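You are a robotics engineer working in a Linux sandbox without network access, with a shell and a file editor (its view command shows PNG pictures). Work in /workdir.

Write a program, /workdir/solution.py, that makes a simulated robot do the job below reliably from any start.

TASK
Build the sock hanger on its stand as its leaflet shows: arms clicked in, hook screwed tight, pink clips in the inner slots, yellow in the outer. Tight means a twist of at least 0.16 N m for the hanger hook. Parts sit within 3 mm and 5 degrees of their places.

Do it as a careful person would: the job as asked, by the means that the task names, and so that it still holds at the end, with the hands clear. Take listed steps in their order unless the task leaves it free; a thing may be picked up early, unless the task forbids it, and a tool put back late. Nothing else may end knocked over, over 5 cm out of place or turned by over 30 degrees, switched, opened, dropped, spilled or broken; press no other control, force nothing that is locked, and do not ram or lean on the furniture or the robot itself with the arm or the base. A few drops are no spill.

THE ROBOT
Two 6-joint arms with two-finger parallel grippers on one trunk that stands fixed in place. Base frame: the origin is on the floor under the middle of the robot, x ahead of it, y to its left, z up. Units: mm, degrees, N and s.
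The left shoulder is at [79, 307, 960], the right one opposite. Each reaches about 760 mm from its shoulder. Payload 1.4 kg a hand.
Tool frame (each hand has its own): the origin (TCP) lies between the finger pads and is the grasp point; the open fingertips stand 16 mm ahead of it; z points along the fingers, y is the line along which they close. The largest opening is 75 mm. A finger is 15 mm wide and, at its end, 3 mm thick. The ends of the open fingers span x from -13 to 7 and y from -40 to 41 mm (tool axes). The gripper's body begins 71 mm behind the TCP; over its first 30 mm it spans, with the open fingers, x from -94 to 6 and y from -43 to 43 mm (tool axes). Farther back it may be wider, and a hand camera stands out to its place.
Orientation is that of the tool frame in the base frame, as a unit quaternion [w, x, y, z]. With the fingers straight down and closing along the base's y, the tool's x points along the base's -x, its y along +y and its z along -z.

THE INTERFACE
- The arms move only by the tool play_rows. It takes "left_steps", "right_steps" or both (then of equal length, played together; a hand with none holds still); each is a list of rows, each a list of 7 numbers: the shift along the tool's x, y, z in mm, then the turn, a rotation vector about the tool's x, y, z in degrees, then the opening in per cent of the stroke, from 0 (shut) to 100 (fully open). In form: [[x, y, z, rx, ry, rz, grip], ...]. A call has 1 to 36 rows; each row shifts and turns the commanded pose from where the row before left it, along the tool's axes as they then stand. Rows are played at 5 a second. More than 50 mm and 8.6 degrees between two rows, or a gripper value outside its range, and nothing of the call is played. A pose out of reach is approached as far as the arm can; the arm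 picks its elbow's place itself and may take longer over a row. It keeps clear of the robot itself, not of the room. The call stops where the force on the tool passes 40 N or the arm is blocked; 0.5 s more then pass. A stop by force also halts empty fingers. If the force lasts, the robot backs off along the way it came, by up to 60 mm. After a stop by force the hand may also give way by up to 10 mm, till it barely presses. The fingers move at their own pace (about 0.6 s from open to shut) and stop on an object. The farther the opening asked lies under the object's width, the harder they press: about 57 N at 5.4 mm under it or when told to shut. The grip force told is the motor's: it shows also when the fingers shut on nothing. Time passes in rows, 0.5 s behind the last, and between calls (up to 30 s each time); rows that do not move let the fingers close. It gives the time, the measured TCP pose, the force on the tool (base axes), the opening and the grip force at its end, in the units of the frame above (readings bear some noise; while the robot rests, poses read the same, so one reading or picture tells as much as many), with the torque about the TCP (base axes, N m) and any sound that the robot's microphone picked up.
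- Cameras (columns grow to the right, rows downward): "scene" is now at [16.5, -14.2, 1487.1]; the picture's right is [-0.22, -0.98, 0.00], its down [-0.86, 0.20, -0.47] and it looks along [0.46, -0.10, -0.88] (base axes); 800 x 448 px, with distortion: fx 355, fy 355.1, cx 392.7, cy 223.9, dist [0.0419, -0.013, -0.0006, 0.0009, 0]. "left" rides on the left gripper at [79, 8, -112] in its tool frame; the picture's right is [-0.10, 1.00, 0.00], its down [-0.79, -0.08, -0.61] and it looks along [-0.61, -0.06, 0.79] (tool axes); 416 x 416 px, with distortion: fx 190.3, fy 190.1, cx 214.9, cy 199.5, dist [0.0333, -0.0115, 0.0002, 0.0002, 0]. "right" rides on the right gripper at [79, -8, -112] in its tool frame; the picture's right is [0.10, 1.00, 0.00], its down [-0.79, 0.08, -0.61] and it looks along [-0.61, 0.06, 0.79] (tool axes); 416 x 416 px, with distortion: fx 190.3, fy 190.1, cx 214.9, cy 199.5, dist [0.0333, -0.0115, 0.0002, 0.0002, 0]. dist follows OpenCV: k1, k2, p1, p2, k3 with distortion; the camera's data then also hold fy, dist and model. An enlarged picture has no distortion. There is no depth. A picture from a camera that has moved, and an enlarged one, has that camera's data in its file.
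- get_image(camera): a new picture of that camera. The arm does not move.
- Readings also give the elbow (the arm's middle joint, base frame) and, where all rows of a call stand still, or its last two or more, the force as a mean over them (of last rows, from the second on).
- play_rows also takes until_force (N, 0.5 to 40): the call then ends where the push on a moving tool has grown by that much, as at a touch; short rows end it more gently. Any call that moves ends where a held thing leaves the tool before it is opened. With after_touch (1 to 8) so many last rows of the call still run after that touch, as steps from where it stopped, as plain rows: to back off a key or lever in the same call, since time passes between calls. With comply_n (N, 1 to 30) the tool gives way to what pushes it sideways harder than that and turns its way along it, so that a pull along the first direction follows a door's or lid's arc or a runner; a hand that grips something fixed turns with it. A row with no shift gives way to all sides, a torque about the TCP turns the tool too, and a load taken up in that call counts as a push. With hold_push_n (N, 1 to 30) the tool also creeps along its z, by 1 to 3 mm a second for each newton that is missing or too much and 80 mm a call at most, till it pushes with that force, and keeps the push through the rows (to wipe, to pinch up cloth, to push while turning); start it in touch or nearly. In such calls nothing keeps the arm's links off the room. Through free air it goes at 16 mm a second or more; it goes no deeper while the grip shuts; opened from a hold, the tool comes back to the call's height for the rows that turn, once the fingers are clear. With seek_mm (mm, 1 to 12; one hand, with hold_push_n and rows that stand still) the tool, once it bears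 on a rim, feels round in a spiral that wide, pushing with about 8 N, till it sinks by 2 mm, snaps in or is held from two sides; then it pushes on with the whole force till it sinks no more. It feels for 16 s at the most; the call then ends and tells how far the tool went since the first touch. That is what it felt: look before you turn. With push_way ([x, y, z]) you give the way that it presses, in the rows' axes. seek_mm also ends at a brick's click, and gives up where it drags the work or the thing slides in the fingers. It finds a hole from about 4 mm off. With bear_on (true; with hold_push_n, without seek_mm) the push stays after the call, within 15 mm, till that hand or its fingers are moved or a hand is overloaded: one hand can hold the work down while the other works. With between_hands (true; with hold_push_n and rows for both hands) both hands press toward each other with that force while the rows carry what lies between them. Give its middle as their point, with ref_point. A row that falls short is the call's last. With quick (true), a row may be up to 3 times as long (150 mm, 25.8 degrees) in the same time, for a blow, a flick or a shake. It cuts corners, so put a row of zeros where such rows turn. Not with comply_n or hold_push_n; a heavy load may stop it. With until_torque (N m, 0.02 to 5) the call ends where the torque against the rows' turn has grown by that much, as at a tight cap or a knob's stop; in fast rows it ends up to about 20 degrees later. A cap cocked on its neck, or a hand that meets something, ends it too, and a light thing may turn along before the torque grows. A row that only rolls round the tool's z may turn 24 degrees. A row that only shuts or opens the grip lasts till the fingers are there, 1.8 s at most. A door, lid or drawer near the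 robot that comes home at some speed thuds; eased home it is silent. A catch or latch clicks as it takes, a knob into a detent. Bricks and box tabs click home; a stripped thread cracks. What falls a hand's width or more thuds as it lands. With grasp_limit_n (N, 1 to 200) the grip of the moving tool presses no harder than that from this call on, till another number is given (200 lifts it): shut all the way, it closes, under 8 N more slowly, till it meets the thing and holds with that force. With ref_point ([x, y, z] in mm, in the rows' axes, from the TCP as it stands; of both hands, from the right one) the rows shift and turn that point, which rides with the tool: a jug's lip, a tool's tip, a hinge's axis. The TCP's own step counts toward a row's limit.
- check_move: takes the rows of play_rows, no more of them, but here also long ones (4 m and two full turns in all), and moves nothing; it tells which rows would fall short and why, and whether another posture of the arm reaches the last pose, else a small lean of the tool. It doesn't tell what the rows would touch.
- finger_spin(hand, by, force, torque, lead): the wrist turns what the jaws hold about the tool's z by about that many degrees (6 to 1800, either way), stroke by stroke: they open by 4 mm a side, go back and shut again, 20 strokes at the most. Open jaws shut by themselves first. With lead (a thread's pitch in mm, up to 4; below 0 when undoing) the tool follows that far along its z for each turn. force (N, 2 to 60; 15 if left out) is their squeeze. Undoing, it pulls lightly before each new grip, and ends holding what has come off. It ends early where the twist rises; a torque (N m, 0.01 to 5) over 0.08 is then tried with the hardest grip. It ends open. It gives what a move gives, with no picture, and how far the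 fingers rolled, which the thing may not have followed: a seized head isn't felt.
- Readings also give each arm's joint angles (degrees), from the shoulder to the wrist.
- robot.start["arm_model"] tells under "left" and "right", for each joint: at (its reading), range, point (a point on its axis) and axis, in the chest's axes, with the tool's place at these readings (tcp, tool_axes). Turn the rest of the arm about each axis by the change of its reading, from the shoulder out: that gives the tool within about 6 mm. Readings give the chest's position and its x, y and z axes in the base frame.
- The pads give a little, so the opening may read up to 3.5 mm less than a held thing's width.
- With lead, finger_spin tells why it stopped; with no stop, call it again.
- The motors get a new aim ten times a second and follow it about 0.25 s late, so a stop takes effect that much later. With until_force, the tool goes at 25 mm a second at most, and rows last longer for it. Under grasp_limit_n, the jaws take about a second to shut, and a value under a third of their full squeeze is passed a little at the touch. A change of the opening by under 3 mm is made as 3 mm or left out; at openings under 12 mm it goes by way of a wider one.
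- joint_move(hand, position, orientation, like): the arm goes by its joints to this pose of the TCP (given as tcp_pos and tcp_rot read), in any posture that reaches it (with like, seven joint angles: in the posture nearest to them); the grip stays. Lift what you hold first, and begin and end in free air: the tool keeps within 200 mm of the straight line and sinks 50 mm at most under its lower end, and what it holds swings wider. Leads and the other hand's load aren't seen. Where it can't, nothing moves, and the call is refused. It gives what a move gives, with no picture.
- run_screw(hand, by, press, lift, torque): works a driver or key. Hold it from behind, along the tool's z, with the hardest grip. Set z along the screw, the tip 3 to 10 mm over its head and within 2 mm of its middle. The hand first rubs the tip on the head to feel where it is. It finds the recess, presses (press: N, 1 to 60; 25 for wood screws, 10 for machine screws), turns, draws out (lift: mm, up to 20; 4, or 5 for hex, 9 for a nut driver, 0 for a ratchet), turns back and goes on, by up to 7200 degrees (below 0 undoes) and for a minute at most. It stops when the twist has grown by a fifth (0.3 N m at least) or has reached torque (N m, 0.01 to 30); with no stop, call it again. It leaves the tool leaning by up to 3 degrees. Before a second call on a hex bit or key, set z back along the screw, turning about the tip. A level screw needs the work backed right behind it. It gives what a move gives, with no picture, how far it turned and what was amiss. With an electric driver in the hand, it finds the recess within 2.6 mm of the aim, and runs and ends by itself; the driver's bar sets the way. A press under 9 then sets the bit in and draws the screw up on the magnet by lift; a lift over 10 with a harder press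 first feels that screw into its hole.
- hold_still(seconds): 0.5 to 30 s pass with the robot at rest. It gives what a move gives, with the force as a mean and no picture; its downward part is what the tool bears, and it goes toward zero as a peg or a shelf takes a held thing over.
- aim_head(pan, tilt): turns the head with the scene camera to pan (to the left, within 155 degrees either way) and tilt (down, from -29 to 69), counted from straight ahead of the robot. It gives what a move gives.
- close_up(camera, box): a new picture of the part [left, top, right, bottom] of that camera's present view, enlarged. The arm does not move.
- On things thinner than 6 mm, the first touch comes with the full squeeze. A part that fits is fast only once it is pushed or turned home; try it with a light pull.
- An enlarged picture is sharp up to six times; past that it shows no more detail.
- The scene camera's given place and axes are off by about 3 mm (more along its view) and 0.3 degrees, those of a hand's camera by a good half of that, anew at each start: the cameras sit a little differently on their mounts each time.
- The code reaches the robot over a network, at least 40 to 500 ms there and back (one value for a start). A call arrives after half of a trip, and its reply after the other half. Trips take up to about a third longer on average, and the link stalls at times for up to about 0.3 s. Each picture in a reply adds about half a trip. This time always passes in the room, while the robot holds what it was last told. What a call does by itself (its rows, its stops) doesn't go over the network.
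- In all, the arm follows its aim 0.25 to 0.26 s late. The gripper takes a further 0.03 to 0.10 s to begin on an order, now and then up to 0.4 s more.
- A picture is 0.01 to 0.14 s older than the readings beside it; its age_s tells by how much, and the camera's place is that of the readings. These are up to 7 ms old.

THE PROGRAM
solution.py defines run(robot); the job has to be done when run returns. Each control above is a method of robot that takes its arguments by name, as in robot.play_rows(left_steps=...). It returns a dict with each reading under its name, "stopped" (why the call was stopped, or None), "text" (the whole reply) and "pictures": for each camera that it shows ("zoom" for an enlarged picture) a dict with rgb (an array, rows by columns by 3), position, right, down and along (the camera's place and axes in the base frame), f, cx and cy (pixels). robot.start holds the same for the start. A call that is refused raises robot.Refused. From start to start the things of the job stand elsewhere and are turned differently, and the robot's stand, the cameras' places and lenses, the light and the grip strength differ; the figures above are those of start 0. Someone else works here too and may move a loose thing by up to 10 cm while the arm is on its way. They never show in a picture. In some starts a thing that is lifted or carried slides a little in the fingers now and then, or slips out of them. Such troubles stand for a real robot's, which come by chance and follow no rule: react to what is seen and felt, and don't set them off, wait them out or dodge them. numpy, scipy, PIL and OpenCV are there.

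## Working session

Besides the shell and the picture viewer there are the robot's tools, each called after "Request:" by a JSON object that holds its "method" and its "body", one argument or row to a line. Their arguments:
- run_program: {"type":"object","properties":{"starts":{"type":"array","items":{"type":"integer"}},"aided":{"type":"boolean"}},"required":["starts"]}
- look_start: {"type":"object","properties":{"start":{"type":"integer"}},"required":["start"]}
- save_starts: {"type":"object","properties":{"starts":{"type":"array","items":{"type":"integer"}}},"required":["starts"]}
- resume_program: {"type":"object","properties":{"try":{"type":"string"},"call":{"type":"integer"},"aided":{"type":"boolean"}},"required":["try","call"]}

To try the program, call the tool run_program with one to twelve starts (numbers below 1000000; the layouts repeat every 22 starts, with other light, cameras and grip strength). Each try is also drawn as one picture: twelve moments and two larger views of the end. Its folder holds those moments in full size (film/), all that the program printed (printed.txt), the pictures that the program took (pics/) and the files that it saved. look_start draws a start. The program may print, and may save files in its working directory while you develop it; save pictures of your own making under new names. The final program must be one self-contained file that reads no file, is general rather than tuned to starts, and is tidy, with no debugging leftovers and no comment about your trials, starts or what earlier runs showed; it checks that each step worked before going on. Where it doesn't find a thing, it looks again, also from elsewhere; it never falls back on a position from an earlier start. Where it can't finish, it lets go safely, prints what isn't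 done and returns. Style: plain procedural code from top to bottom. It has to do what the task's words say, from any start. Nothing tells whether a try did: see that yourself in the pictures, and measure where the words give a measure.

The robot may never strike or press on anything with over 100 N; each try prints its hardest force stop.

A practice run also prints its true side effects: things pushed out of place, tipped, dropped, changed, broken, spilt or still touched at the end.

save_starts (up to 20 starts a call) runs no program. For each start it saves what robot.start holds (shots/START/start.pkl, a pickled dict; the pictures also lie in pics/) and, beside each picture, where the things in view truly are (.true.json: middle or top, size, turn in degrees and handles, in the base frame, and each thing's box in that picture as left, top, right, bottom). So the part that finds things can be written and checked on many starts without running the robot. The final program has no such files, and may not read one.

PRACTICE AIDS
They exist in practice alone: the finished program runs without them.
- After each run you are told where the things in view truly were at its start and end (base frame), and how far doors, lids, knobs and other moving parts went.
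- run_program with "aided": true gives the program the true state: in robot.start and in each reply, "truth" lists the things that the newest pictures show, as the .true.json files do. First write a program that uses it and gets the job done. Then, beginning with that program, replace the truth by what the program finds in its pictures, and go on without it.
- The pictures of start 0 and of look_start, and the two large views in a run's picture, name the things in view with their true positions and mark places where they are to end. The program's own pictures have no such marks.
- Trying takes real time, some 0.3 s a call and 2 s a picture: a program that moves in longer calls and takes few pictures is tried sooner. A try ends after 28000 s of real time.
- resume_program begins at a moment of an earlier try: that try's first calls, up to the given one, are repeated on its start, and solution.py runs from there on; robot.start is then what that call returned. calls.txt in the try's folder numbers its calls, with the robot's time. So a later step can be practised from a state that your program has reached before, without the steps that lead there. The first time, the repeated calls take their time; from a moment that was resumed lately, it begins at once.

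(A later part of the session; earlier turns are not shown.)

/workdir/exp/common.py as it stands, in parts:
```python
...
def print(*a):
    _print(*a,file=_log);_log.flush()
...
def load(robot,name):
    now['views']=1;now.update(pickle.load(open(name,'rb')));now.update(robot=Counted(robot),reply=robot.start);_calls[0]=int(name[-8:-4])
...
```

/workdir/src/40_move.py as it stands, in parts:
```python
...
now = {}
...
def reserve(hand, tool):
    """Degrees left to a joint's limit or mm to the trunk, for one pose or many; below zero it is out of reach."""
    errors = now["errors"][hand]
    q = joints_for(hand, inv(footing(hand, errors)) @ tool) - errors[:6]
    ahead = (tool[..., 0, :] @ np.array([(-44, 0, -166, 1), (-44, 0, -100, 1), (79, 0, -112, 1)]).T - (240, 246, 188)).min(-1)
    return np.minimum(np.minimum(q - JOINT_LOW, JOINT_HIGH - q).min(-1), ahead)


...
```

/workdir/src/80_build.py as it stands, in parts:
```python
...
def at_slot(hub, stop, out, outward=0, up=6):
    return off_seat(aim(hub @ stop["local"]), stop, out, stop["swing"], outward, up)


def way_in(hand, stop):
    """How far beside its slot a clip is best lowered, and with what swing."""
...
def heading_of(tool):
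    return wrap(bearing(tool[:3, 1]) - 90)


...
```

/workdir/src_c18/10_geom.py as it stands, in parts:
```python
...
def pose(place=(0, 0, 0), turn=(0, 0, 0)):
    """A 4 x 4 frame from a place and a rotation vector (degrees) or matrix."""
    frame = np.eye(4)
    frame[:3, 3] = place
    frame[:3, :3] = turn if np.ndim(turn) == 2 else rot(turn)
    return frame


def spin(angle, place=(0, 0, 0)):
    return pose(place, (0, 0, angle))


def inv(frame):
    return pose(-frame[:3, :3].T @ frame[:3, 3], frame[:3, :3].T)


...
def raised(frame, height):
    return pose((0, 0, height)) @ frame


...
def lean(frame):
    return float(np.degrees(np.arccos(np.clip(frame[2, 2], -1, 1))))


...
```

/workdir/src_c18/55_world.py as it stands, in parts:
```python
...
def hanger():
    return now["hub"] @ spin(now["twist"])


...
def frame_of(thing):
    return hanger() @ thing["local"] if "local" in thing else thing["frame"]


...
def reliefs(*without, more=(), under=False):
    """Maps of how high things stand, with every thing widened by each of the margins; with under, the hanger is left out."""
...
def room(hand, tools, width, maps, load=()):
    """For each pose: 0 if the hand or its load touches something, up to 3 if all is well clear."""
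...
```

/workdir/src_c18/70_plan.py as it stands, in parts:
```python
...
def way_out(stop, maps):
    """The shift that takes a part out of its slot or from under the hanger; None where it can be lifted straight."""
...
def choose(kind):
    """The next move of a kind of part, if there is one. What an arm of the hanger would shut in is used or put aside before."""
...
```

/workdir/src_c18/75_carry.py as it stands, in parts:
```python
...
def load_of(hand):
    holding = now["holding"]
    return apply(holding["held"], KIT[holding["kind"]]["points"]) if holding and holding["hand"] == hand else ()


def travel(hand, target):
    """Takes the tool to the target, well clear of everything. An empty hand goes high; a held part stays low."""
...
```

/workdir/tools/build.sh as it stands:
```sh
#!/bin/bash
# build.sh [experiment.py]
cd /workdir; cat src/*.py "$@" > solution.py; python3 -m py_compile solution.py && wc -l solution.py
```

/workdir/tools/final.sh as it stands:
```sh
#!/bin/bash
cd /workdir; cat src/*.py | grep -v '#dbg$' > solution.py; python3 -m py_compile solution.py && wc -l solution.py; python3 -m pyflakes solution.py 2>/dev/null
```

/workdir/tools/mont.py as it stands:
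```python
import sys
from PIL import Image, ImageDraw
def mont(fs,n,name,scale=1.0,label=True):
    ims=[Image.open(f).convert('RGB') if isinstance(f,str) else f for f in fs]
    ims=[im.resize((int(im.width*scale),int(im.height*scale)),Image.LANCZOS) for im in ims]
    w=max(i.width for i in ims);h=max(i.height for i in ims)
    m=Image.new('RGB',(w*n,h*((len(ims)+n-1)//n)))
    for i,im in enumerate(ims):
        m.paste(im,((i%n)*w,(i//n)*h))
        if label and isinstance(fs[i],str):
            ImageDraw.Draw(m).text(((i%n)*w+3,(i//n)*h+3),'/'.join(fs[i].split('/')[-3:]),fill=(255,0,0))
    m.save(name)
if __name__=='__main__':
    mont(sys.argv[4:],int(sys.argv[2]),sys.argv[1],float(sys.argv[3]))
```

Request:
{"method": "resume_program", "body": {
  "try": "059_start134",
  "call": 806
}}

```text
start 134: the program ran to its end; ended at 1404 s after 54 calls; force stops 1, the hardest at 43 N; side effects: none; picture: runs/060_start134/film.png
truly, at the start (base frame, mm): hanger arm middle [368.0, -17.0, 738.0], turned -59.0 degrees; pink hanger clip middle [344.0, -191.0, 769.0], turned -97.0 degrees; yellow hanger clip middle [339.0, -235.0, 769.0], turned -97.0 degrees; hanger arm middle [409.0, 8.0, 738.0], turned -59.0 degrees; pink hanger clip middle [383.0, -240.0, 769.0], turned -97.0 degrees; yellow hanger clip middle [388.0, -196.0, 769.0], turned -97.0 degrees; hanger arm middle [450.0, 32.0, 738.0], turned -59.0 degrees; pink hanger clip middle [432.0, -202.0, 769.0], turned -97.0 degrees; yellow hanger clip middle [426.0, -246.0, 769.0], turned -97.0 degrees; hanger arm middle [491.0, 57.0, 738.0], turned -59.0 degrees; pink hanger clip middle [470.0, -251.0, 769.0], turned -97.0 degrees; yellow hanger clip middle [475.0, -207.0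, 769.0], turned -97.0 degrees; hanger arm middle [532.0, 82.0, 738.0], turned -59.0 degrees; pink hanger clip middle [519.0, -213.0, 769.0], turned -97.0 degrees; yellow hanger clip middle [514.0, -256.0, 769.0], turned -97.0 degrees; hanger arm middle [574.0, 107.0, 738.0], turned -59.0 degrees
truly, at the end (base frame, mm): hanger arm middle [667.0, -27.0, 810.0], turned 36.0 degrees; pink hanger clip middle [675.0, -101.0, 788.0], turned -26.0 degrees; yellow hanger clip middle [338.0, -236.0, 769.0], turned -99.0 degrees; hanger arm middle [611.0, -145.0, 810.0], turned -84.0 degrees; pink hanger clip middle [382.0, -242.0, 769.0], turned -99.0 degrees; yellow hanger clip middle [388.0, -199.0, 769.0], turned -99.0 degrees; hanger arm middle [543.0, -113.0, 810.0], turned -144.0 degrees; pink hanger clip middle [432.0, -206.0, 769.0], turned -99.0 degrees; yellow hanger clip middle [425.0, -249.0, 769.0], turned -99.0 degrees; hanger arm middle [673.0, -103.0, 810.0], turned -24.0 degrees; pink hanger clip middle [469.0, -256.0, 769.0], turned -99.0 degrees; yellow hanger clip middle [475.0, -212.0, 769.0], turned -99.0 degrees; hanger arm middle [537.0, -38.0, 810.0], turned 156.0 degrees; pink hanger clip middle [666.0, -26.0, 788.0], turned -144.0 degrees; yellow hanger clip middle [512.0, -263.0, 769.0], turned -99.0 degrees; hanger arm middle [599.0, 5.0, 810.0], turned 96.0 degrees
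[]
calls 860 real 795 built 9
```

```bash
cd /workdir; cut -c1-190 runs/060_start134/log.txt | grep -v "check ("
```

```text
--- call 806 real 729
1324.7 pink slot [ 546. -119.  818.] left -> slot ('pink', 0)   -69 75 [15.3, 0.2, 0.0, 0.0, 0.0]
   way 7 [864, 910, 918, 919, 913, 924, 1010] 1.0
   way 8 [1011, 925, 920, 918, 918, 900, 903, 905] 1.0
   fit 1 find l 0.81 263 [-1.49  2.91 -0.38  0.04  0.15 -0.01]
   fit 2 find l 0.78 315 [-0.1  -0.88 -0.09 -0.89  0.3   0.01]
   fit 3 see_slot l 0.85 347 [-3.52  2.59  0.01  0.52 -0.1   5.02]
out 1.2 5.5
   fit 4 see_slot l 0.85 344 [-3.78  1.78 -0.38  0.35 -0.42  0.74]
out -2.7 7.2
   fit 5 in_hand l 0.54 339 [-0.51 -1.28 -0.18 -1.18  0.52  0.02]
   held pink 0.71 339 [-0.44 -1.78 -0.3  -0.37  0.32  6.02]
   way in [ 0. -4.] 6.8
   way 1195 [910, 935, 972, 1009, 1025, 1023, 969, 952, 937] 1004.0
   fit 6 in_hand l 0.78 337 [ 0.34  1.12  0.31  0.84 -0.46 -0.04]
   held pink 0.78 337 [ 0.34  1.12  0.31  0.84 -0.46 -0.04]
   fit 7 see_slot l 0.81 377 [-0.92 -1.51 -0.17 -0.04  0.   -2.49]
   settle 1 [ 0.52 -0.3  -1.05  0.19  0.37 -0.25] -4
   fit 8 in_hand l 0.71 287 [-0.35 -0.84 -0.33 -0.53  0.23 -0.03]
   held pink 0.71 287 [-0.35 -0.84 -0.33 -0.53  0.23 -0.03]
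   fit 9 see_slot l 0.77 373 [ 1.21 -0.37 -0.09  0.13 -0.13  0.66]
   fit 10 see_slot l 0.77 381 [ 0.23 -1.49  2.48 -0.15 -0.32  0.13]
   fit 11 see_slot l 0.87 318 [ 0.85 -2.12  1.71  0.5  -0.4  -1.16]
short -5.1 3.4
   fit 12 see_slot l 0.9 220 [-1.06  0.43  1.36 -0.1  -0.08  0.65]
   fit 13 into_slot l 0.84 284 [ 0.52 -0.77  0.72 -1.6   0.59  1.27]
seat [ 0.52 -0.77  0.72 -1.6   0.59  1.27] -0.8 0.84 284 4.2
   way 6 [884, 913, 918, 918, 914, 908, 944] 0.0
   leaflet 0.93 661 [44.22 -1.15 -1.4  -0.    0.    0.16]
   lying scene block [495 232] 0.46 0.82 [ 453. -236.  717.] [0.   0.01 1.  ]
   placed ('pink', 1) 0.13 194 0.0 [ -7.45   0.61   0.04 -12.9   11.75  79.23]
   placed ('pink', 2) 0.48 77 0.0 [ 2.05 -4.15 -0.37 -7.5   0.87 19.97]
   placed ('pink', 3) 0.33 319 0.0 [-10.49  -2.94   3.7  -11.16  15.65 102.45]
   placed ('pink', 4) 0.1 166 0.0 [-1.    6.3   4.85  8.08 -4.69 59.84]
   lying scene pink [251 244] 0.49 0.95 [366. 152. 727.] [ 0.    1.   -0.02]
survey [('pink', [366.0, 152.0, 727.0], 91)] 9 built 9 twist 5.6
```

```bash
cd /workdir; grep -h "^   way [0-9]" runs/05[369]*/log.txt | awk '$NF>=1000' | wc -l;  grep -h "^   way [0-9]" runs/05[369]*/log.txt | wc -l; for f in runs/05[369]*/log.txt; do grep -B14 "^   way [0-9].* 10[0-9][0-9]\.0$" $f | grep -- "->\|10[0-9][0-9]\.0$\|Setback" | cut -c1-140 | sed "s|^|$(echo $f | cut -c6-17) |"; done | head -70
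```

```text
27
2474
053_start100    way 34 [802, 882, 905, 906, 907, 906, 904, 922, 1010] 1002.0
053_start103    way 14 [803, 883, 920, 918, 918, 920, 923, 1010] 1002.0
053_start104 1391.0 pink slot [ 494. -121.  818.] left -> slot ('pink', 0)   -76 70 [3.0, 0.1, 0.0, 0.0, 0.0, 0.2]
053_start104    way 1252 [912, 954, 966, 1000, 1012, 1024, 1022, 1008, 998, 951, 879] 1004.0
053_start104 Setback: the left hand stopped on its way: None
053_start104    way 134 [881, 936, 936, 904, 844, 846, 814, 788, 769] 1003.0
053_start105    way 14 [803, 883, 901, 900, 901, 903, 983] 1002.0
053_start106    way 34 [805, 885, 906, 909, 911, 911, 909, 905, 985] 1002.0
053_start106 1310.9 pink slot [ 545. -116.  818.] left -> slot ('pink', 0)   -68 75 [10.6, 0.3, 0.0, 0.0, 0.0, 1.3]
053_start106    way 1284 [907, 955, 940, 972, 1004, 1017, 1014, 1016, 1022, 995, 946, 917] 1004.0
053_start106 Setback: the left hand stopped on its way: None
053_start106    way 206 [892, 965, 1012, 1015, 987, 946, 922, 879, 824, 798, 778] 1003.0
053_start108    way 34 [800, 880, 908, 916, 920, 918, 910, 920, 1010] 1002.0
056_start112 1088.6 pink slot [ 613. -143.  818.] left -> slot ('pink', 0)   -69 80 [12.4, 0.3, 0.0, 0.0, 0.0, 1.5]
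056_start112    way 159 [905, 943, 960, 937, 936, 936, 939, 944] 1004.0
056_start115 1387.1 pink hole [ 409. -184.  800.] left -> slot ('pink', 0)   -76 80 [12.2, 0.2, 0.1, 0.0, 0.1, 0.5]
056_start115    way 1191 [851, 909, 946, 940, 937, 936, 938, 944, 910] 1003.0
056_start118    way 14 [802, 882, 910, 918, 921, 921, 915, 905, 962] 1002.0
056_start118    way 34 [802, 882, 918, 914, 913, 914, 917, 921, 982] 1002.0
056_start120    way 14 [805, 885, 913, 919, 962, 957, 945] 1002.0
056_start120    way 13 [807, 887, 912, 915, 933, 927, 1010] 1002.0
056_start120    way 14 [805, 885, 910, 914, 915, 914, 911, 905, 985] 1002.0
056_start121 Setback: a clip did not get into its slot: None
056_start121    way 3191 [851, 926, 950, 1022, 1007, 943, 937, 877, 823, 796, 776] 1004.0
056_start128    way 34 [803, 883, 904, 906, 908, 909, 907, 903, 983] 1002.0
056_start131 Setback: a clip did not get into its slot: None
056_start131    way 2147 [848, 930, 938, 945, 920, 861, 841, 804, 798, 773] 1003.0
059_start134 1324.2 pink slot [ 546. -119.  818.] left -> slot ('pink', 0)   -69 75 [15.3, 0.2, 0.0, 0.0, 0.0]
059_start134    way 1225 [910, 936, 951, 987, 1022, 1017, 1016, 1001, 949, 936] 1004.0
059_start134 Setback: the left hand stopped on its way: None
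059_start134    way 116 [903, 941, 925, 934, 888, 842, 808, 805, 782] 1004.0
059_start134 1399.8 pink table [365. 152. 727.] left -> slot ('pink', 0)   -73 85 [20.7, 1.3, 0.0, 0.0, 0.0]
059_start134    way 1177 [782, 802, 800, 831, 845, 890, 942, 956, 946, 937, 888] 1004.0
059_start137 1468.9 pink hole [ 401. -178.  801.] left -> slot ('pink', 0)   -76 80 [14.0, 0.2, 0.1, 0.0, 0.0, 0.3]
059_start137    way 1191 [851, 909, 946, 940, 936, 935, 938, 943, 910] 1003.0
059_start140    way 1014 [804, 884, 920, 916, 915, 917, 919, 923, 984] 1002.0
059_start142    way 13 [807, 887, 916, 922, 943, 937, 947] 1002.0
059_start142    way 13 [807, 887, 912, 915, 913, 907, 987] 1002.0
059_start142    way 18 [805, 885, 908, 909, 910, 909, 907, 925, 1010] 1002.0
```

```bash
cd /workdir; cat > /tmp/an2.py <<'E'
exec(open('/workdir/tools/dev.py').read())
now.update(pickle.load(open(sys.argv[1],'rb')))
now['log']=[]
thing,hand,grip,stop,slant=choose('pink')
start=raised(pose(way_out(thing,reliefs(thing)))@frame_of(thing)@grip,75)
now['things']=[t for t in now['things'] if t is not thing]
err=float(sys.argv[2])
now['holding']=dict(hand=hand,kind=thing['kind'],held=inv(spin(err)@grip))
now['width'][hand]=0;now['reply'][hand+'_opening']=11.4
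where=lambda h:start
def move(hand,*way):
    maps=reliefs();load=load_of(hand)
    for t in way:
        print(t[:3,3].round(),round(heading_of(t)),round(180-lean(t)),round(reserve(hand,t)),'room',[int(room(hand,raised(t,d)[None],11.4,maps,load)[0]) for d in (0,-12)],'no load',room(hand,t[None],11.4,maps)[0],'touch',room(hand,t[None],11.4,maps[[0,0,0,0]],load)[0])
    raise SystemExit
clear,stop['swing']=way_in(hand,stop)
high = max((80, 70, 60, 50), key=lambda up: min(4, reserve(hand, at_slot(hanger(), stop, clear, up=up))))
print(high,now['hub'][:3,3])
travel(hand,at_slot(hanger(), stop, clear, up=high))
E
python3 /tmp/an2.py runs/059_start134/at0806.pkl -6
```

```text
   way in [ 0. -6.] 9.1
80 [607.38 -74.07 809.5 ]
   way 203 [910, 947, 963, 1020, 1016, 1014, 959, 942, 949] 24.0
[520. -97. 931.] -9 75 50 room [3, 2] no load 3 touch 3
[520. -97. 951.] -9 75 50 room [3, 3] no load 3 touch 3
[520. -97. 951.] -9 75 50 room [3, 3] no load 3 touch 3
[ 531. -101.  949.] -12 74 54 room [3, 3] no load 3 touch 3
[ 542. -104.  947.] -14 73 57 room [3, 3] no load 3 touch 3
[ 553. -106.  946.] -17 72 55 room [3, 3] no load 3 touch 3
[ 563. -108.  944.] -20 72 52 room [3, 3] no load 3 touch 3
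[ 573. -109.  943.] -23 71 49 room [3, 3] no load 3 touch 3
[ 573. -109.  943.] -23 71 49 room [3, 3] no load 3 touch 3
[ 571. -108.  963.] -23 71 48 room [3, 3] no load 3 touch 3
[ 570. -106.  983.] -23 71 46 room [3, 3] no load 3 touch 3
[ 568. -105. 1003.] -23 71 44 room [3, 3] no load 3 touch 3
[ 568. -105. 1003.] -23 71 44 room [3, 3] no load 3 touch 3
[ 577. -105. 1001.] -25 70 42 room [3, 3] no load 3 touch 3
[ 577. -105. 1001.] -25 70 42 room [3, 3] no load 3 touch 3
[ 575. -103. 1020.] -25 70 39 room [3, 3] no load 3 touch 3
[ 575. -103. 1020.] -25 70 39 room [3, 3] no load 3 touch 3
[ 583. -102. 1019.] -28 70 37 room [3, 3] no load 3 touch 3
[ 591. -101. 1018.] -31 69 35 room [3, 3] no load 3 touch 3
[ 598.  -99. 1017.] -34 69 33 room [3, 3] no load 3 touch 3
[ 605.  -96. 1016.] -36 69 31 room [3, 3] no load 3 touch 3
[ 611.  -93. 1016.] -39 69 29 room [3, 3] no load 3 touch 3
[ 617.  -90. 1015.] -42 69 26 room [3, 3] no load 3 touch 3
[ 622.  -86. 1015.] -45 69 24 room [3, 3] no load 3 touch 3
[ 628.  -81. 1015.] -48 69 22 room [3, 3] no load 3 touch 3
[ 628.  -81. 1015.] -48 69 22 room [3, 3] no load 3 touch 3
[632. -84. 997.] -48 69 23 room [3, 2] no load 3 touch 3
[636. -86. 978.] -48 69 24 room [3, 3] no load 3 touch 3
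[640. -89. 959.] -48 69 25 room [3, 3] no load 3 touch 3
[640. -89. 959.] -48 69 25 room [3, 3] no load 3 touch 3
[645. -83. 960.] -50 70 23 room [3, 3] no load 3 touch 3
[645. -83. 960.] -50 70 23 room [3, 3] no load 3 touch 3
[648. -85. 940.] -50 70 23 room [3, 3] no load 3 touch 3
[648. -85. 940.] -50 70 23 room [3, 3] no load 3 touch 3
[653. -80. 941.] -53 70 21 room [3, 3] no load 3 touch 3
[658. -73. 942.] -56 71 18 room [3, 3] no load 3 touch 3
[662. -67. 943.] -58 71 16 room [3, 3] no load 3 touch 3
[665. -59. 944.] -61 72 13 room [3, 3] no load 3 touch 3
[668. -51. 946.] -64 73 10 room [3, 3] no load 3 touch 3
[670. -43. 947.] -66 74 8 room [3, 3] no load 3 touch 3
[671. -34. 949.] -69 75 5 room [3, 3] no load 3 touch 3
[671. -34. 949.] -69 75 5 room [3, 3] no load 3 touch 3
[675. -35. 930.] -69 75 5 room [3, 2] no load 3 touch 3
[677. -36. 911.] -69 75 6 room [1, 1] no load 3 touch 3
```

```bash
cd /workdir; tools/final.sh; python3 tools/lint.py; rm -rf src_c18; cp -r src src_c18; tools/build.sh exp/common.py
```

```text
2366 solution.py
unused {'run'}
long []
blank3 []
2463 solution.py
```

Request:
{"method": "run_program", "body": {
  "starts": [144,145,146,147,148,149,150,151,152,153,156,159]
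}}

```text
start 144: the program ran to its end; ended at 2001 s after 1110 calls; force stops 0; side effects: none; picture: runs/061_start144/film.png
truly, at the start (base frame, mm): hanger arm middle [479.0, 199.0, 738.0], turned -151.0 degrees; pink hanger clip middle [321.0, -64.0, 769.0], turned -140.0 degrees; yellow hanger clip middle [287.0, -92.0, 769.0], turned -140.0 degrees; hanger arm middle [593.0, 243.0, 726.0], turned -68.0 degrees; pink hanger clip middle [316.0, -126.0, 769.0], turned -140.0 degrees; yellow hanger clip middle [349.0, -98.0, 769.0], turned -140.0 degrees; hanger arm middle [525.0, 115.0, 738.0], turned -151.0 degrees; pink hanger clip middle [378.0, -131.0, 769.0], turned -140.0 degrees; yellow hanger clip middle [344.0, -160.0, 769.0], turned -140.0 degrees; hanger arm middle [548.0, 72.0, 738.0], turned -151.0 degrees; pink hanger clip middle [372.0, -193.0, 769.0], turned -140.0 degrees; yellow hanger clip middle [406.0, -165.0, 769.0], turned -140.0 degrees; hanger arm middle [571.0, 30.0, 738.0], turned -151.0 degrees; pink hanger clip middle [434.0, -199.0, 769.0], turned -140.0 degrees; yellow hanger clip middle [401.0, -227.0, 769.0], turned -140.0 degrees; hanger arm middle [593.0, -12.0, 738.0], turned -151.0 degrees
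truly, at the end (base frame, mm): hanger arm middle [464.0, -175.0, 810.0], turned -136.0 degrees; pink hanger clip middle [575.0, -70.0, 788.0], turned -136.0 degrees; yellow hanger clip middle [551.0, -245.0, 788.0], turned 104.0 degrees; hanger arm middle [502.0, -50.0, 810.0], turned 104.0 degrees; pink hanger clip middle [446.0, -104.0, 788.0], turned 165.0 degrees; yellow hanger clip middle [610.0, -36.0, 788.0], turned -137.0 degrees; hanger arm middle [447.0, -102.0, 810.0], turned 164.0 degrees; pink hanger clip middle [500.0, -49.0, 788.0], turned 105.0 degrees; yellow hanger clip middle [399.0, -90.0, 788.0], turned -16.0 degrees; hanger arm middle [592.0, -145.0, 810.0], turned -15.0 degrees; pink hanger clip middle [539.0, -198.0, 788.0], turned -79.0 degrees; yellow hanger clip middle [640.0, -155.0, 788.0], turned 165.0 degrees; hanger arm middle [575.0, -72.0, 810.0], turned 43.0 degrees; pink hanger clip middle [466.0, -176.0, 788.0], turned -136.0 degrees; yellow hanger clip middle [488.0, -3.0, 788.0], turned -75.0 degrees; hanger arm middle [537.0, -197.0, 810.0], turned -76.0 degrees
['The sock hanger is built.']
calls 1110 real 1846 built 19

start 145: the program ran to its end; ended at 1460 s after 981 calls; force stops 0; side effects: none; picture: runs/061_start145/film.png
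truly, at the start (base frame, mm): hanger arm middle [291.0, 173.0, 738.0], turned -72.0 degrees; pink hanger clip middle [350.0, -193.0, 769.0], turned -87.0 degrees; yellow hanger clip middle [352.0, -237.0, 769.0], turned -87.0 degrees; hanger arm middle [337.0, 188.0, 738.0], turned -72.0 degrees; pink hanger clip middle [396.0, -235.0, 769.0], turned -87.0 degrees; yellow hanger clip middle [394.0, -191.0, 769.0], turned -87.0 degrees; hanger arm middle [382.0, 204.0, 738.0], turned -72.0 degrees; pink hanger clip middle [437.0, -188.0, 769.0], turned -87.0 degrees; yellow hanger clip middle [440.0, -232.0, 769.0], turned -87.0 degrees; hanger arm middle [428.0, 219.0, 738.0], turned -72.0 degrees; pink hanger clip middle [484.0, -230.0, 769.0], turned -87.0 degrees; yellow hanger clip middle [481.0, -186.0, 769.0], turned -87.0 degrees; hanger arm middle [473.0, 234.0, 738.0], turned -72.0 degrees; pink hanger clip middle [525.0, -183.0, 769.0], turned -87.0 degrees; yellow hanger clip middle [528.0, -227.0, 769.0], turned -87.0 degrees; hanger arm middle [519.0, 249.0, 738.0], turned -72.0 degrees
truly, at the end (base frame, mm): hanger arm middle [441.0, 69.0, 810.0], turned 150.0 degrees; pink hanger clip middle [570.0, 68.0, 788.0], turned -151.0 degrees; yellow hanger clip middle [504.0, 156.0, 788.0], turned -88.0 degrees; hanger arm middle [506.0, 105.0, 810.0], turned 91.0 degrees; pink hanger clip middle [439.0, 67.0, 788.0], turned -29.0 degrees; yellow hanger clip middle [613.0, 93.0, 788.0], turned -151.0 degrees; hanger arm middle [439.0, -7.0, 810.0], turned -150.0 degrees; pink hanger clip middle [504.0, 105.0, 788.0], turned -89.0 degrees; yellow hanger clip middle [615.0, -32.0, 788.0], turned -30.0 degrees; hanger arm middle [570.0, -9.0, 810.0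], turned -30.0 degrees; pink hanger clip middle [441.0, -8.0, 788.0], turned -149.0 degrees; yellow hanger clip middle [506.0, -94.0, 788.0], turned -91.0 degrees; hanger arm middle [571.0, 66.0, 810.0], turned 30.0 degrees; pink hanger clip middle [572.0, -8.0, 788.0], turned -31.0 degrees; yellow hanger clip middle [398.0, -33.0, 788.0], turned -151.0 degrees; hanger arm middle [504.0, -46.0, 810.0], turned -90.0 degrees
['The sock hanger is built.']
calls 981 real 1498 built 19

start 146: the program ran to its end; ended at 1872 s after 1015 calls; force stops 0; side effects: none; picture: runs/061_start146/film.png
truly, at the start (base frame, mm): hanger arm middle [255.0, 166.0, 738.0], turned -107.0 degrees; pink hanger clip middle [286.0, -201.0, 769.0], turned -106.0 degrees; yellow hanger clip middle [273.0, -244.0, 769.0], turned -106.0 degrees; hanger arm middle [306.0, -31.0, 726.0], turned -69.0 degrees; pink hanger clip middle [316.0, -256.0, 769.0], turned -106.0 degrees; yellow hanger clip middle [328.0, -214.0, 769.0], turned -106.0 degrees; hanger arm middle [347.0, 139.0, 738.0], turned -107.0 degrees; pink hanger clip middle [370.0, -226.0, 769.0], turned -106.0 degrees; yellow hanger clip middle [358.0, -268.0, 769.0], turned -106.0 degrees; hanger arm middle [360.0, 262.0, 726.0], turned 173.0 degrees; pink hanger clip middle [400.0, -280.0, 769.0], turned -106.0 degrees; yellow hanger clip middle [412.0, -238.0, 769.0], turned -106.0 degrees; hanger arm middle [439.0, 111.0, 738.0], turned -107.0 degrees; pink hanger clip middle [455.0, -250.0, 769.0], turned -106.0 degrees; yellow hanger clip middle [442.0, -293.0, 769.0], turned -106.0 degrees; hanger arm middle [485.0, 97.0, 738.0], turned -107.0 degrees
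truly, at the end (base frame, mm): hanger arm middle [439.0, -106.0, 810.0], turned -150.0 degrees; pink hanger clip middle [440.0, -108.0, 788.0], turned -150.0 degrees; yellow hanger clip middle [506.0, -196.0, 788.0], turned -90.0 degrees; hanger arm middle [571.0, -34.0, 810.0], turned 30.0 degrees; pink hanger clip middle [506.0, -145.0, 788.0], turned -91.0 degrees; yellow hanger clip middle [398.0, -132.0, 788.0], turned -151.0 degrees; hanger arm middle [504.0, -145.0, 810.0], turned -90.0 degrees; pink hanger clip middle [438.0, -32.0, 788.0], turned -28.0 degrees; yellow hanger clip middle [397.0, -7.0, 788.0], turned -30.0 degrees; hanger arm middle [507.0, 6.0, 810.0], turned 90.0 degrees; pink hanger clip middle [505.0, 7.0, 788.0], turned -90.0 degrees; yellow hanger clip middle [613.0, -131.0, 788.0], turned -28.0 degrees; hanger arm middle [570.0, -109.0, 810.0], turned -30.0 degrees; pink hanger clip middle [572.0, -107.0, 788.0], turned -29.0 degrees; yellow hanger clip middle [505.0, 56.0, 788.0], turned -88.0 degrees; hanger arm middle [440.0, -31.0, 810.0], turned 150.0 degrees
['The sock hanger is built.']
calls 1015 real 1736 built 19

start 147: the program ran to its end; ended at 1648 s after 1050 calls; force stops 0; side effects: none; picture: runs/061_start147/film.png
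truly, at the start (base frame, mm): hanger arm middle [344.0, 163.0, 738.0], turned -86.0 degrees; pink hanger clip middle [448.0, -228.0, 769.0], turned -83.0 degrees; yellow hanger clip middle [453.0, -271.0, 769.0], turned -83.0 degrees; hanger arm middle [392.0, 167.0, 738.0], turned -86.0 degrees; pink hanger clip middle [497.0, -266.0, 769.0], turned -83.0 degrees; yellow hanger clip middle [492.0, -222.0, 769.0], turned -83.0 degrees; hanger arm middle [440.0, 171.0, 738.0], turned -86.0 degrees; pink hanger clip middle [536.0, -217.0, 769.0], turned -83.0 degrees; yellow hanger clip middle [541.0, -261.0, 769.0], turned -83.0 degrees; hanger arm middle [446.0, 0.0, 726.0], turned -78.0 degrees; pink hanger clip middle [584.0, -256.0, 769.0], turned -83.0 degrees; yellow hanger clip middle [579.0, -212.0, 769.0], turned -83.0 degrees; hanger arm middle [536.0, 178.0, 738.0], turned -86.0 degrees; pink hanger clip middle [623.0, -207.0, 769.0], turned -83.0 degrees; yellow hanger clip middle [628.0, -251.0, 769.0], turned -83.0 degrees; hanger arm middle [584.0, 181.0, 738.0], turned -86.0 degrees
truly, at the end (base frame, mm): hanger arm middle [554.0, -145.0, 810.0], turned -89.0 degrees; pink hanger clip middle [621.0, -30.0, 788.0], turned -150.0 degrees; yellow hanger clip middle [554.0, 56.0, 788.0], turned -88.0 degrees; hanger arm middle [491.0, -31.0, 810.0], turned 150.0 degrees; pink hanger clip middle [490.0, -108.0, 788.0], turned -151.0 degrees; yellow hanger clip middle [662.0, -7.0, 788.0], turned -149.0 degrees; hanger arm middle [556.0, 6.0, 810.0], turned 90.0 degrees; pink hanger clip middle [557.0, -145.0, 788.0], turned -90.0 degrees; yellow hanger clip middle [663.0, -131.0, 788.0], turned -30.0 degrees; hanger arm middle [621.0, -33.0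, 810.0], turned 31.0 degrees; pink hanger clip middle [622.0, -107.0, 788.0], turned -30.0 degrees; yellow hanger clip middle [557.0, -195.0, 788.0], turned -90.0 degrees; hanger arm middle [620.0, -109.0, 810.0], turned -30.0 degrees; pink hanger clip middle [489.0, -32.0, 788.0], turned -27.0 degrees; yellow hanger clip middle [447.0, -132.0, 788.0], turned -150.0 degrees; hanger arm middle [489.0, -106.0, 810.0], turned -150.0 degrees
['The sock hanger is built.']
calls 1050 real 1696 built 19

start 148: the program ran to its end; ended at 1815 s after 1103 calls; force stops 0; side effects: none; picture: runs/061_start148/film.png
truly, at the start (base frame, mm): hanger arm middle [316.0, 43.0, 738.0], turned -71.0 degrees; pink hanger clip middle [434.0, -304.0, 769.0], turned -60.0 degrees; yellow hanger clip middle [456.0, -342.0, 769.0], turned -60.0 degrees; hanger arm middle [361.0, 59.0, 738.0], turned -71.0 degrees; pink hanger clip middle [494.0, -320.0, 769.0], turned -60.0 degrees; yellow hanger clip middle [472.0, -282.0, 769.0], turned -60.0 degrees; hanger arm middle [407.0, 74.0, 738.0], turned -71.0 degrees; pink hanger clip middle [510.0, -260.0, 769.0], turned -60.0 degrees; yellow hanger clip middle [532.0, -298.0, 769.0], turned -60.0 degrees; hanger arm middle [452.0, 90.0, 738.0], turned -71.0 degrees; pink hanger clip middle [570.0, -276.0, 769.0], turned -60.0 degrees; yellow hanger clip middle [548.0, -238.0, 769.0], turned -60.0 degrees; hanger arm middle [497.0, 106.0, 738.0], turned -71.0 degrees; pink hanger clip middle [587.0, -216.0, 769.0], turned -60.0 degrees; yellow hanger clip middle [608.0, -254.0, 769.0], turned -60.0 degrees; hanger arm middle [543.0, 122.0, 738.0], turned -71.0 degrees
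truly, at the end (base frame, mm): hanger arm middle [554.0, -145.0, 810.0], turned -89.0 degrees; pink hanger clip middle [556.0, 7.0, 788.0], turned -89.0 degrees; yellow hanger clip middle [664.0, -132.0, 788.0], turned -31.0 degrees; hanger arm middle [491.0, -31.0, 810.0], turned 150.0 degrees; pink hanger clip middle [622.0, -108.0, 788.0], turned -31.0 degrees; yellow hanger clip middle [556.0, -195.0, 788.0], turned -91.0 degrees; hanger arm middle [489.0, -106.0, 810.0], turned -150.0 degrees; pink hanger clip middle [490.0, -108.0, 788.0], turned 30.0 degrees; yellow hanger clip middle [663.0, -7.0, 788.0], turned 30.0 degrees; hanger arm middle [620.0, -109.0, 810.0], turned -30.0 degrees; pink hanger clip middle [621.0, -31.0, 788.0], turned -151.0 degrees; yellow hanger clip middle [555.0, 56.0, 788.0], turned -89.0 degrees; hanger arm middle [556.0, 6.0, 810.0], turned 90.0 degrees; pink hanger clip middle [490.0, -33.0, 788.0], turned -30.0 degrees; yellow hanger clip middle [447.0, -8.0, 788.0], turned -30.0 degrees; hanger arm middle [621.0, -34.0, 810.0], turned 30.0 degrees
['The sock hanger is built.']
calls 1103 real 1784 built 19

start 149: the program ran to its end; ended at 1934 s after 1038 calls; force stops 0; side effects: none; picture: runs/061_start149/film.png
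truly, at the start (base frame, mm): hanger arm middle [323.0, 101.0, 738.0], turned -96.0 degrees; pink hanger clip middle [408.0, -250.0, 769.0], turned -59.0 degrees; yellow hanger clip middle [430.0, -288.0, 769.0], turned -59.0 degrees; hanger arm middle [371.0, 96.0, 738.0], turned -96.0 degrees; pink hanger clip middle [468.0, -266.0, 769.0], turned -59.0 degrees; yellow hanger clip middle [446.0, -228.0, 769.0], turned -59.0 degrees; hanger arm middle [418.0, 91.0, 738.0], turned -96.0 degrees; pink hanger clip middle [483.0, -205.0, 769.0], turned -59.0 degrees; yellow hanger clip middle [506.0, -243.0, 769.0], turned -59.0 degrees; hanger arm middle [466.0, 85.0, 738.0], turned -96.0 degrees; pink hanger clip middle [544.0, -221.0, 769.0], turned -59.0 degrees; yellow hanger clip middle [521.0, -183.0, 769.0], turned -59.0 degrees; hanger arm middle [514.0, 80.0, 738.0], turned -96.0 degrees; pink hanger clip middle [559.0, -160.0, 769.0], turned -59.0 degrees; yellow hanger clip middle [582.0, -198.0, 769.0], turned -59.0 degrees; hanger arm middle [561.0, 75.0, 738.0], turned -96.0 degrees
truly, at the end (base frame, mm): hanger arm middle [503.0, -146.0, 810.0], turned -91.0 degrees; pink hanger clip middle [572.0, -32.0, 788.0], turned 30.0 degrees; yellow hanger clip middle [614.0, -7.0, 788.0], turned 29.0 degrees; hanger arm middle [441.0, -31.0, 810.0], turned 150.0 degrees; pink hanger clip middle [571.0, -108.0, 788.0], turned -32.0 degrees; yellow hanger clip middle [398.0, -8.0, 788.0], turned -31.0 degrees; hanger arm middle [507.0, 5.0, 810.0], turned 89.0 degrees; pink hanger clip middle [439.0, -109.0, 788.0], turned -149.0 degrees; yellow hanger clip middle [506.0, 56.0, 788.0], turned -88.0 degrees; hanger arm middle [439.0, -107.0, 810.0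], turned -150.0 degrees; pink hanger clip middle [506.0, 7.0, 788.0], turned -89.0 degrees; yellow hanger clip middle [505.0, -194.0, 788.0], turned -91.0 degrees; hanger arm middle [572.0, -34.0, 810.0], turned 30.0 degrees; pink hanger clip middle [440.0, -33.0, 788.0], turned -30.0 degrees; yellow hanger clip middle [397.0, -132.0, 788.0], turned 30.0 degrees; hanger arm middle [570.0, -109.0, 810.0], turned -30.0 degrees
['The sock hanger is built.']
calls 1038 real 1763 built 19

start 150: the program ran to its end; ended at 2118 s after 1198 calls; force stops 1, the hardest at 41 N; side effects: none; picture: runs/061_start150/film.png
truly, at the start (base frame, mm): hanger arm middle [338.0, 192.0, 738.0], turned -95.0 degrees; pink hanger clip middle [354.0, -254.0, 769.0], turned -78.0 degrees; yellow hanger clip middle [363.0, -297.0, 769.0], turned -78.0 degrees; hanger arm middle [386.0, 188.0, 738.0], turned -95.0 degrees; pink hanger clip middle [406.0, -288.0, 769.0], turned -78.0 degrees; yellow hanger clip middle [397.0, -245.0, 769.0], turned -78.0 degrees; hanger arm middle [442.0, 9.0, 726.0], turned -161.0 degrees; pink hanger clip middle [440.0, -236.0, 769.0], turned -78.0 degrees; yellow hanger clip middle [449.0, -279.0, 769.0], turned -78.0 degrees; hanger arm middle [482.0, 179.0, 738.0], turned -95.0 degrees; pink hanger clip middle [492.0, -269.0, 769.0], turned -78.0 degrees; yellow hanger clip middle [483.0, -226.0, 769.0], turned -78.0 degrees; hanger arm middle [529.0, 174.0, 738.0], turned -95.0 degrees; pink hanger clip middle [526.0, -217.0, 769.0], turned -78.0 degrees; yellow hanger clip middle [535.0, -260.0, 769.0], turned -78.0 degrees; hanger arm middle [577.0, 170.0, 738.0], turned -95.0 degrees
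truly, at the end (base frame, mm): hanger arm middle [539.0, -106.0, 810.0], turned -150.0 degrees; pink hanger clip middle [670.0, -31.0, 788.0], turned -150.0 degrees; yellow hanger clip middle [497.0, -132.0, 788.0], turned 28.0 degrees; hanger arm middle [604.0, -145.0, 810.0], turned -90.0 degrees; pink hanger clip middle [540.0, -108.0, 788.0], turned -151.0 degrees; yellow hanger clip middle [604.0, 54.0, 788.0], turned -92.0 degrees; hanger arm middle [606.0, 6.0, 810.0], turned 90.0 degrees; pink hanger clip middle [672.0, -107.0, 788.0], turned -30.0 degrees; yellow hanger clip middle [714.0, -8.0, 788.0], turned 30.0 degrees; hanger arm middle [670.0, -109.0, 810.0], turned -29.0 degrees; pink hanger clip middle [606.0, -145.0, 788.0], turned -90.0 degrees; yellow hanger clip middle [495.0, -10.0, 788.0], turned -29.0 degrees; hanger arm middle [671.0, -33.0, 810.0], turned 30.0 degrees; pink hanger clip middle [605.0, 6.0, 788.0], turned -90.0 degrees; yellow hanger clip middle [606.0, -195.0, 788.0], turned -90.0 degrees; hanger arm middle [540.0, -32.0, 810.0], turned 151.0 degrees
['The sock hanger is built.']
calls 1198 real 1988 built 19

start 151: the program ran to its end; ended at 1641 s after 1034 calls; force stops 0; side effects: none; picture: runs/061_start151/film.png
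truly, at the start (base frame, mm): hanger arm middle [413.0, -25.0, 726.0], turned -3.0 degrees; pink hanger clip middle [363.0, -308.0, 769.0], turned -92.0 degrees; yellow hanger clip middle [362.0, -352.0, 769.0], turned -92.0 degrees; hanger arm middle [350.0, 161.0, 738.0], turned -96.0 degrees; pink hanger clip middle [406.0, -354.0, 769.0], turned -92.0 degrees; yellow hanger clip middle [407.0, -310.0, 769.0], turned -92.0 degrees; hanger arm middle [397.0, 156.0, 738.0], turned -96.0 degrees; pink hanger clip middle [451.0, -311.0, 769.0], turned -92.0 degrees; yellow hanger clip middle [450.0, -355.0, 769.0], turned -92.0 degrees; hanger arm middle [445.0, 151.0, 738.0], turned -96.0 degrees; pink hanger clip middle [494.0, -357.0, 769.0], turned -92.0 degrees; yellow hanger clip middle [495.0, -313.0, 769.0], turned -92.0 degrees; hanger arm middle [493.0, 146.0, 738.0], turned -96.0 degrees; pink hanger clip middle [539.0, -314.0, 769.0], turned -92.0 degrees; yellow hanger clip middle [537.0, -358.0, 769.0], turned -92.0 degrees; hanger arm middle [541.0, 141.0, 738.0], turned -96.0 degrees
truly, at the end (base frame, mm): hanger arm middle [556.0, -44.0, 810.0], turned 91.0 degrees; pink hanger clip middle [621.0, -157.0, 788.0], turned -32.0 degrees; yellow hanger clip middle [557.0, -245.0, 788.0], turned -90.0 degrees; hanger arm middle [489.0, -157.0, 810.0], turned -149.0 degrees; pink hanger clip middle [620.0, -81.0, 788.0], turned -149.0 degrees; yellow hanger clip middle [447.0, -58.0, 788.0], turned -30.0 degrees; hanger arm middle [620.0, -159.0, 810.0], turned -30.0 degrees; pink hanger clip middle [554.0, -43.0, 788.0], turned -89.0 degrees; yellow hanger clip middle [448.0, -183.0, 788.0], turned 30.0 degrees; hanger arm middle [490.0, -81.0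, 810.0], turned 150.0 degrees; pink hanger clip middle [489.0, -83.0, 788.0], turned -28.0 degrees; yellow hanger clip middle [553.0, 6.0, 788.0], turned -89.0 degrees; hanger arm middle [621.0, -83.0, 810.0], turned 30.0 degrees; pink hanger clip middle [557.0, -196.0, 788.0], turned -90.0 degrees; yellow hanger clip middle [663.0, -181.0, 788.0], turned -31.0 degrees; hanger arm middle [555.0, -195.0, 810.0], turned -89.0 degrees
['fingers did not get the arm part', 'The sock hanger is built.']
calls 1034 real 1648 built 19

start 152: the program ran to its end; ended at 1674 s after 1126 calls; force stops 0; side effects: none; picture: runs/061_start152/film.png
truly, at the start (base frame, mm): hanger arm middle [289.0, 165.0, 738.0], turned -86.0 degrees; pink hanger clip middle [427.0, -204.0, 769.0], turned -61.0 degrees; yellow hanger clip middle [448.0, -243.0, 769.0], turned -61.0 degrees; hanger arm middle [337.0, 168.0, 738.0], turned -86.0 degrees; pink hanger clip middle [487.0, -221.0, 769.0], turned -61.0 degrees; yellow hanger clip middle [466.0, -183.0, 769.0], turned -61.0 degrees; hanger arm middle [385.0, 172.0, 738.0], turned -86.0 degrees; pink hanger clip middle [504.0, -162.0, 769.0], turned -61.0 degrees; yellow hanger clip middle [525.0, -200.0, 769.0], turned -61.0 degrees; hanger arm middle [433.0, 175.0, 738.0], turned -86.0 degrees; pink hanger clip middle [564.0, -179.0, 769.0], turned -61.0 degrees; yellow hanger clip middle [543.0, -140.0, 769.0], turned -61.0 degrees; hanger arm middle [481.0, 178.0, 738.0], turned -86.0 degrees; pink hanger clip middle [581.0, -119.0, 769.0], turned -61.0 degrees; yellow hanger clip middle [603.0, -158.0, 769.0], turned -61.0 degrees; hanger arm middle [529.0, 182.0, 738.0], turned -86.0 degrees
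truly, at the end (base frame, mm): hanger arm middle [491.0, 19.0, 810.0], turned 149.0 degrees; pink hanger clip middle [620.0, 19.0, 788.0], turned -150.0 degrees; yellow hanger clip middle [448.0, 43.0, 788.0], turned -30.0 degrees; hanger arm middle [554.0, -95.0, 810.0], turned -90.0 degrees; pink hanger clip middle [622.0, -58.0, 788.0], turned -31.0 degrees; yellow hanger clip middle [662.0, 43.0, 788.0], turned -150.0 degrees; hanger arm middle [557.0, 56.0, 810.0], turned 90.0 degrees; pink hanger clip middle [555.0, 57.0, 788.0], turned -90.0 degrees; yellow hanger clip middle [664.0, -83.0, 788.0], turned -30.0 degrees; hanger arm middle [620.0, -59.0, 810.0], turned -30.0 degrees; pink hanger clip middle [490.0, -58.0, 788.0], turned 32.0 degrees; yellow hanger clip middle [448.0, -82.0, 788.0], turned -153.0 degrees; hanger arm middle [489.0, -56.0, 810.0], turned -150.0 degrees; pink hanger clip middle [556.0, -95.0, 788.0], turned -89.0 degrees; yellow hanger clip middle [555.0, 105.0, 788.0], turned -88.0 degrees; hanger arm middle [621.0, 17.0, 810.0], turned 31.0 degrees
['The sock hanger is built.']
calls 1126 real 1709 built 19

start 153: the program ran to its end; ended at 1949 s after 1092 calls; force stops 0; side effects: none; picture: runs/061_start153/film.png
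truly, at the start (base frame, mm): hanger arm middle [345.0, 65.0, 738.0], turned -87.0 degrees; pink hanger clip middle [432.0, -229.0, 769.0], turned -101.0 degrees; yellow hanger clip middle [424.0, -272.0, 769.0], turned -101.0 degrees; hanger arm middle [393.0, 68.0, 738.0], turned -87.0 degrees; pink hanger clip middle [467.0, -281.0, 769.0], turned -101.0 degrees; yellow hanger clip middle [476.0, -237.0, 769.0], turned -101.0 degrees; hanger arm middle [441.0, 71.0, 738.0], turned -87.0 degrees; pink hanger clip middle [519.0, -245.0, 769.0], turned -101.0 degrees; yellow hanger clip middle [511.0, -289.0, 769.0], turned -101.0 degrees; hanger arm middle [489.0, 74.0, 738.0], turned -87.0 degrees; pink hanger clip middle [554.0, -297.0, 769.0], turned -101.0 degrees; yellow hanger clip middle [562.0, -254.0, 769.0], turned -101.0 degrees; hanger arm middle [537.0, 76.0, 738.0], turned -87.0 degrees; pink hanger clip middle [605.0, -262.0, 769.0], turned -101.0 degrees; yellow hanger clip middle [597.0, -305.0, 769.0], turned -101.0 degrees; hanger arm middle [619.0, 295.0, 726.0], turned 9.0 degrees
truly, at the end (base frame, mm): hanger arm middle [538.0, -106.0, 810.0], turned -151.0 degrees; pink hanger clip middle [670.0, -110.0, 788.0], turned -31.0 degrees; yellow hanger clip middle [714.0, -8.0, 788.0], turned -148.0 degrees; hanger arm middle [671.0, -34.0, 810.0], turned 29.0 degrees; pink hanger clip middle [605.0, -146.0, 788.0], turned -88.0 degrees; yellow hanger clip middle [713.0, -134.0, 788.0], turned -31.0 degrees; hanger arm middle [603.0, -145.0, 810.0], turned -90.0 degrees; pink hanger clip middle [540.0, -107.0, 788.0], turned -150.0 degrees; yellow hanger clip middle [608.0, 55.0, 788.0], turned -93.0 degrees; hanger arm middle [608.0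, 5.0, 810.0], turned 88.0 degrees; pink hanger clip middle [671.0, -33.0, 788.0], turned -149.0 degrees; yellow hanger clip middle [605.0, -195.0, 788.0], turned -91.0 degrees; hanger arm middle [540.0, -31.0, 810.0], turned 150.0 degrees; pink hanger clip middle [606.0, 6.0, 788.0], turned -92.0 degrees; yellow hanger clip middle [497.0, -8.0, 788.0], turned -29.0 degrees; hanger arm middle [669.0, -110.0, 810.0], turned -31.0 degrees
['The sock hanger is built.']
calls 1092 real 1728 built 19

start 156: the program ran to its end; ended at 2017 s after 1358 calls; force stops 0; side effects: none; picture: runs/061_start156/film.png
truly, at the start (base frame, mm): hanger arm middle [368.0, -17.0, 738.0], turned -59.0 degrees; pink hanger clip middle [344.0, -191.0, 769.0], turned -97.0 degrees; yellow hanger clip middle [339.0, -235.0, 769.0], turned -97.0 degrees; hanger arm middle [409.0, 8.0, 738.0], turned -59.0 degrees; pink hanger clip middle [383.0, -240.0, 769.0], turned -97.0 degrees; yellow hanger clip middle [388.0, -196.0, 769.0], turned -97.0 degrees; hanger arm middle [450.0, 32.0, 738.0], turned -59.0 degrees; pink hanger clip middle [432.0, -202.0, 769.0], turned -97.0 degrees; yellow hanger clip middle [426.0, -246.0, 769.0], turned -97.0 degrees; hanger arm middle [491.0, 57.0, 738.0], turned -59.0 degrees; pink hanger clip middle [470.0, -251.0, 769.0], turned -97.0 degrees; yellow hanger clip middle [475.0, -207.0, 769.0], turned -97.0 degrees; hanger arm middle [532.0, 82.0, 738.0], turned -59.0 degrees; pink hanger clip middle [519.0, -213.0, 769.0], turned -97.0 degrees; yellow hanger clip middle [514.0, -256.0, 769.0], turned -97.0 degrees; hanger arm middle [574.0, 107.0, 738.0], turned -59.0 degrees
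truly, at the end (base frame, mm): hanger arm middle [539.0, -106.0, 810.0], turned -150.0 degrees; pink hanger clip middle [670.0, -31.0, 788.0], turned -149.0 degrees; yellow hanger clip middle [497.0, -132.0, 788.0], turned -150.0 degrees; hanger arm middle [671.0, -33.0, 810.0], turned 31.0 degrees; pink hanger clip middle [540.0, -108.0, 788.0], turned -151.0 degrees; yellow hanger clip middle [605.0, 55.0, 788.0], turned -90.0 degrees; hanger arm middle [669.0, -109.0, 810.0], turned -30.0 degrees; pink hanger clip middle [604.0, 6.0, 788.0], turned -91.0 degrees; yellow hanger clip middle [497.0, -8.0, 788.0], turned -29.0 degrees; hanger arm middle [604.0, -145.0, 810.0], turned -90.0 degrees; pink hanger clip middle [606.0, -145.0, 788.0], turned -89.0 degrees; yellow hanger clip middle [712.0, -132.0, 788.0], turned -31.0 degrees; hanger arm middle [540.0, -31.0, 810.0], turned 150.0 degrees; pink hanger clip middle [540.0, -30.0, 788.0], turned -27.0 degrees; yellow hanger clip middle [606.0, -195.0, 788.0], turned -89.0 degrees; hanger arm middle [607.0, 6.0, 810.0], turned 90.0 degrees
["hand's camera does not make out an arm's sl", 'The sock hanger is built.']
calls 1358 real 1990 built 19

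start 159: the program ran to its end; ended at 2355 s after 1266 calls; force stops 0; side effects: none; picture: runs/061_start159/film.png
truly, at the start (base frame, mm): hanger arm middle [381.0, 169.0, 738.0], turned -81.0 degrees; pink hanger clip middle [411.0, -183.0, 769.0], turned -101.0 degrees; yellow hanger clip middle [403.0, -226.0, 769.0], turned -101.0 degrees; hanger arm middle [461.0, 17.0, 726.0], turned -165.0 degrees; pink hanger clip middle [446.0, -235.0, 769.0], turned -101.0 degrees; yellow hanger clip middle [454.0, -191.0, 769.0], turned -101.0 degrees; hanger arm middle [444.0, 319.0, 726.0], turned 166.0 degrees; pink hanger clip middle [497.0, -200.0, 769.0], turned -101.0 degrees; yellow hanger clip middle [489.0, -243.0, 769.0], turned -101.0 degrees; hanger arm middle [524.0, 191.0, 738.0], turned -81.0 degrees; pink hanger clip middle [532.0, -251.0, 769.0], turned -101.0 degrees; yellow hanger clip middle [541.0, -208.0, 769.0], turned -101.0 degrees; hanger arm middle [571.0, 199.0, 738.0], turned -81.0 degrees; pink hanger clip middle [584.0, -217.0, 769.0], turned -101.0 degrees; yellow hanger clip middle [575.0, -260.0, 769.0], turned -101.0 degrees; hanger arm middle [619.0, 206.0, 738.0], turned -81.0 degrees
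truly, at the end (base frame, mm): hanger arm middle [604.0, -95.0, 810.0], turned -89.0 degrees; pink hanger clip middle [670.0, 18.0, 788.0], turned -150.0 degrees; yellow hanger clip middle [713.0, 42.0, 788.0], turned -148.0 degrees; hanger arm middle [671.0, 16.0, 810.0], turned 30.0 degrees; pink hanger clip middle [605.0, 56.0, 788.0], turned -92.0 degrees; yellow hanger clip middle [714.0, -82.0, 788.0], turned -30.0 degrees; hanger arm middle [541.0, 19.0, 810.0], turned 150.0 degrees; pink hanger clip middle [540.0, -58.0, 788.0], turned -150.0 degrees; yellow hanger clip middle [606.0, 105.0, 788.0], turned -91.0 degrees; hanger arm middle [539.0, -56.0, 810.0], turned -150.0 degrees; pink hanger clip middle [606.0, -97.0, 788.0], turned -90.0 degrees; yellow hanger clip middle [498.0, -82.0, 788.0], turned -150.0 degrees; hanger arm middle [670.0, -59.0, 810.0], turned -30.0 degrees; pink hanger clip middle [672.0, -58.0, 788.0], turned -31.0 degrees; yellow hanger clip middle [607.0, -144.0, 788.0], turned -89.0 degrees; hanger arm middle [607.0, 56.0, 810.0], turned 89.0 degrees
['part sits so in the fingers that the hand c', "hand's camera does not make out an arm's sl", 'The sock hanger is built.']
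calls 1266 real 2136 built 19
```

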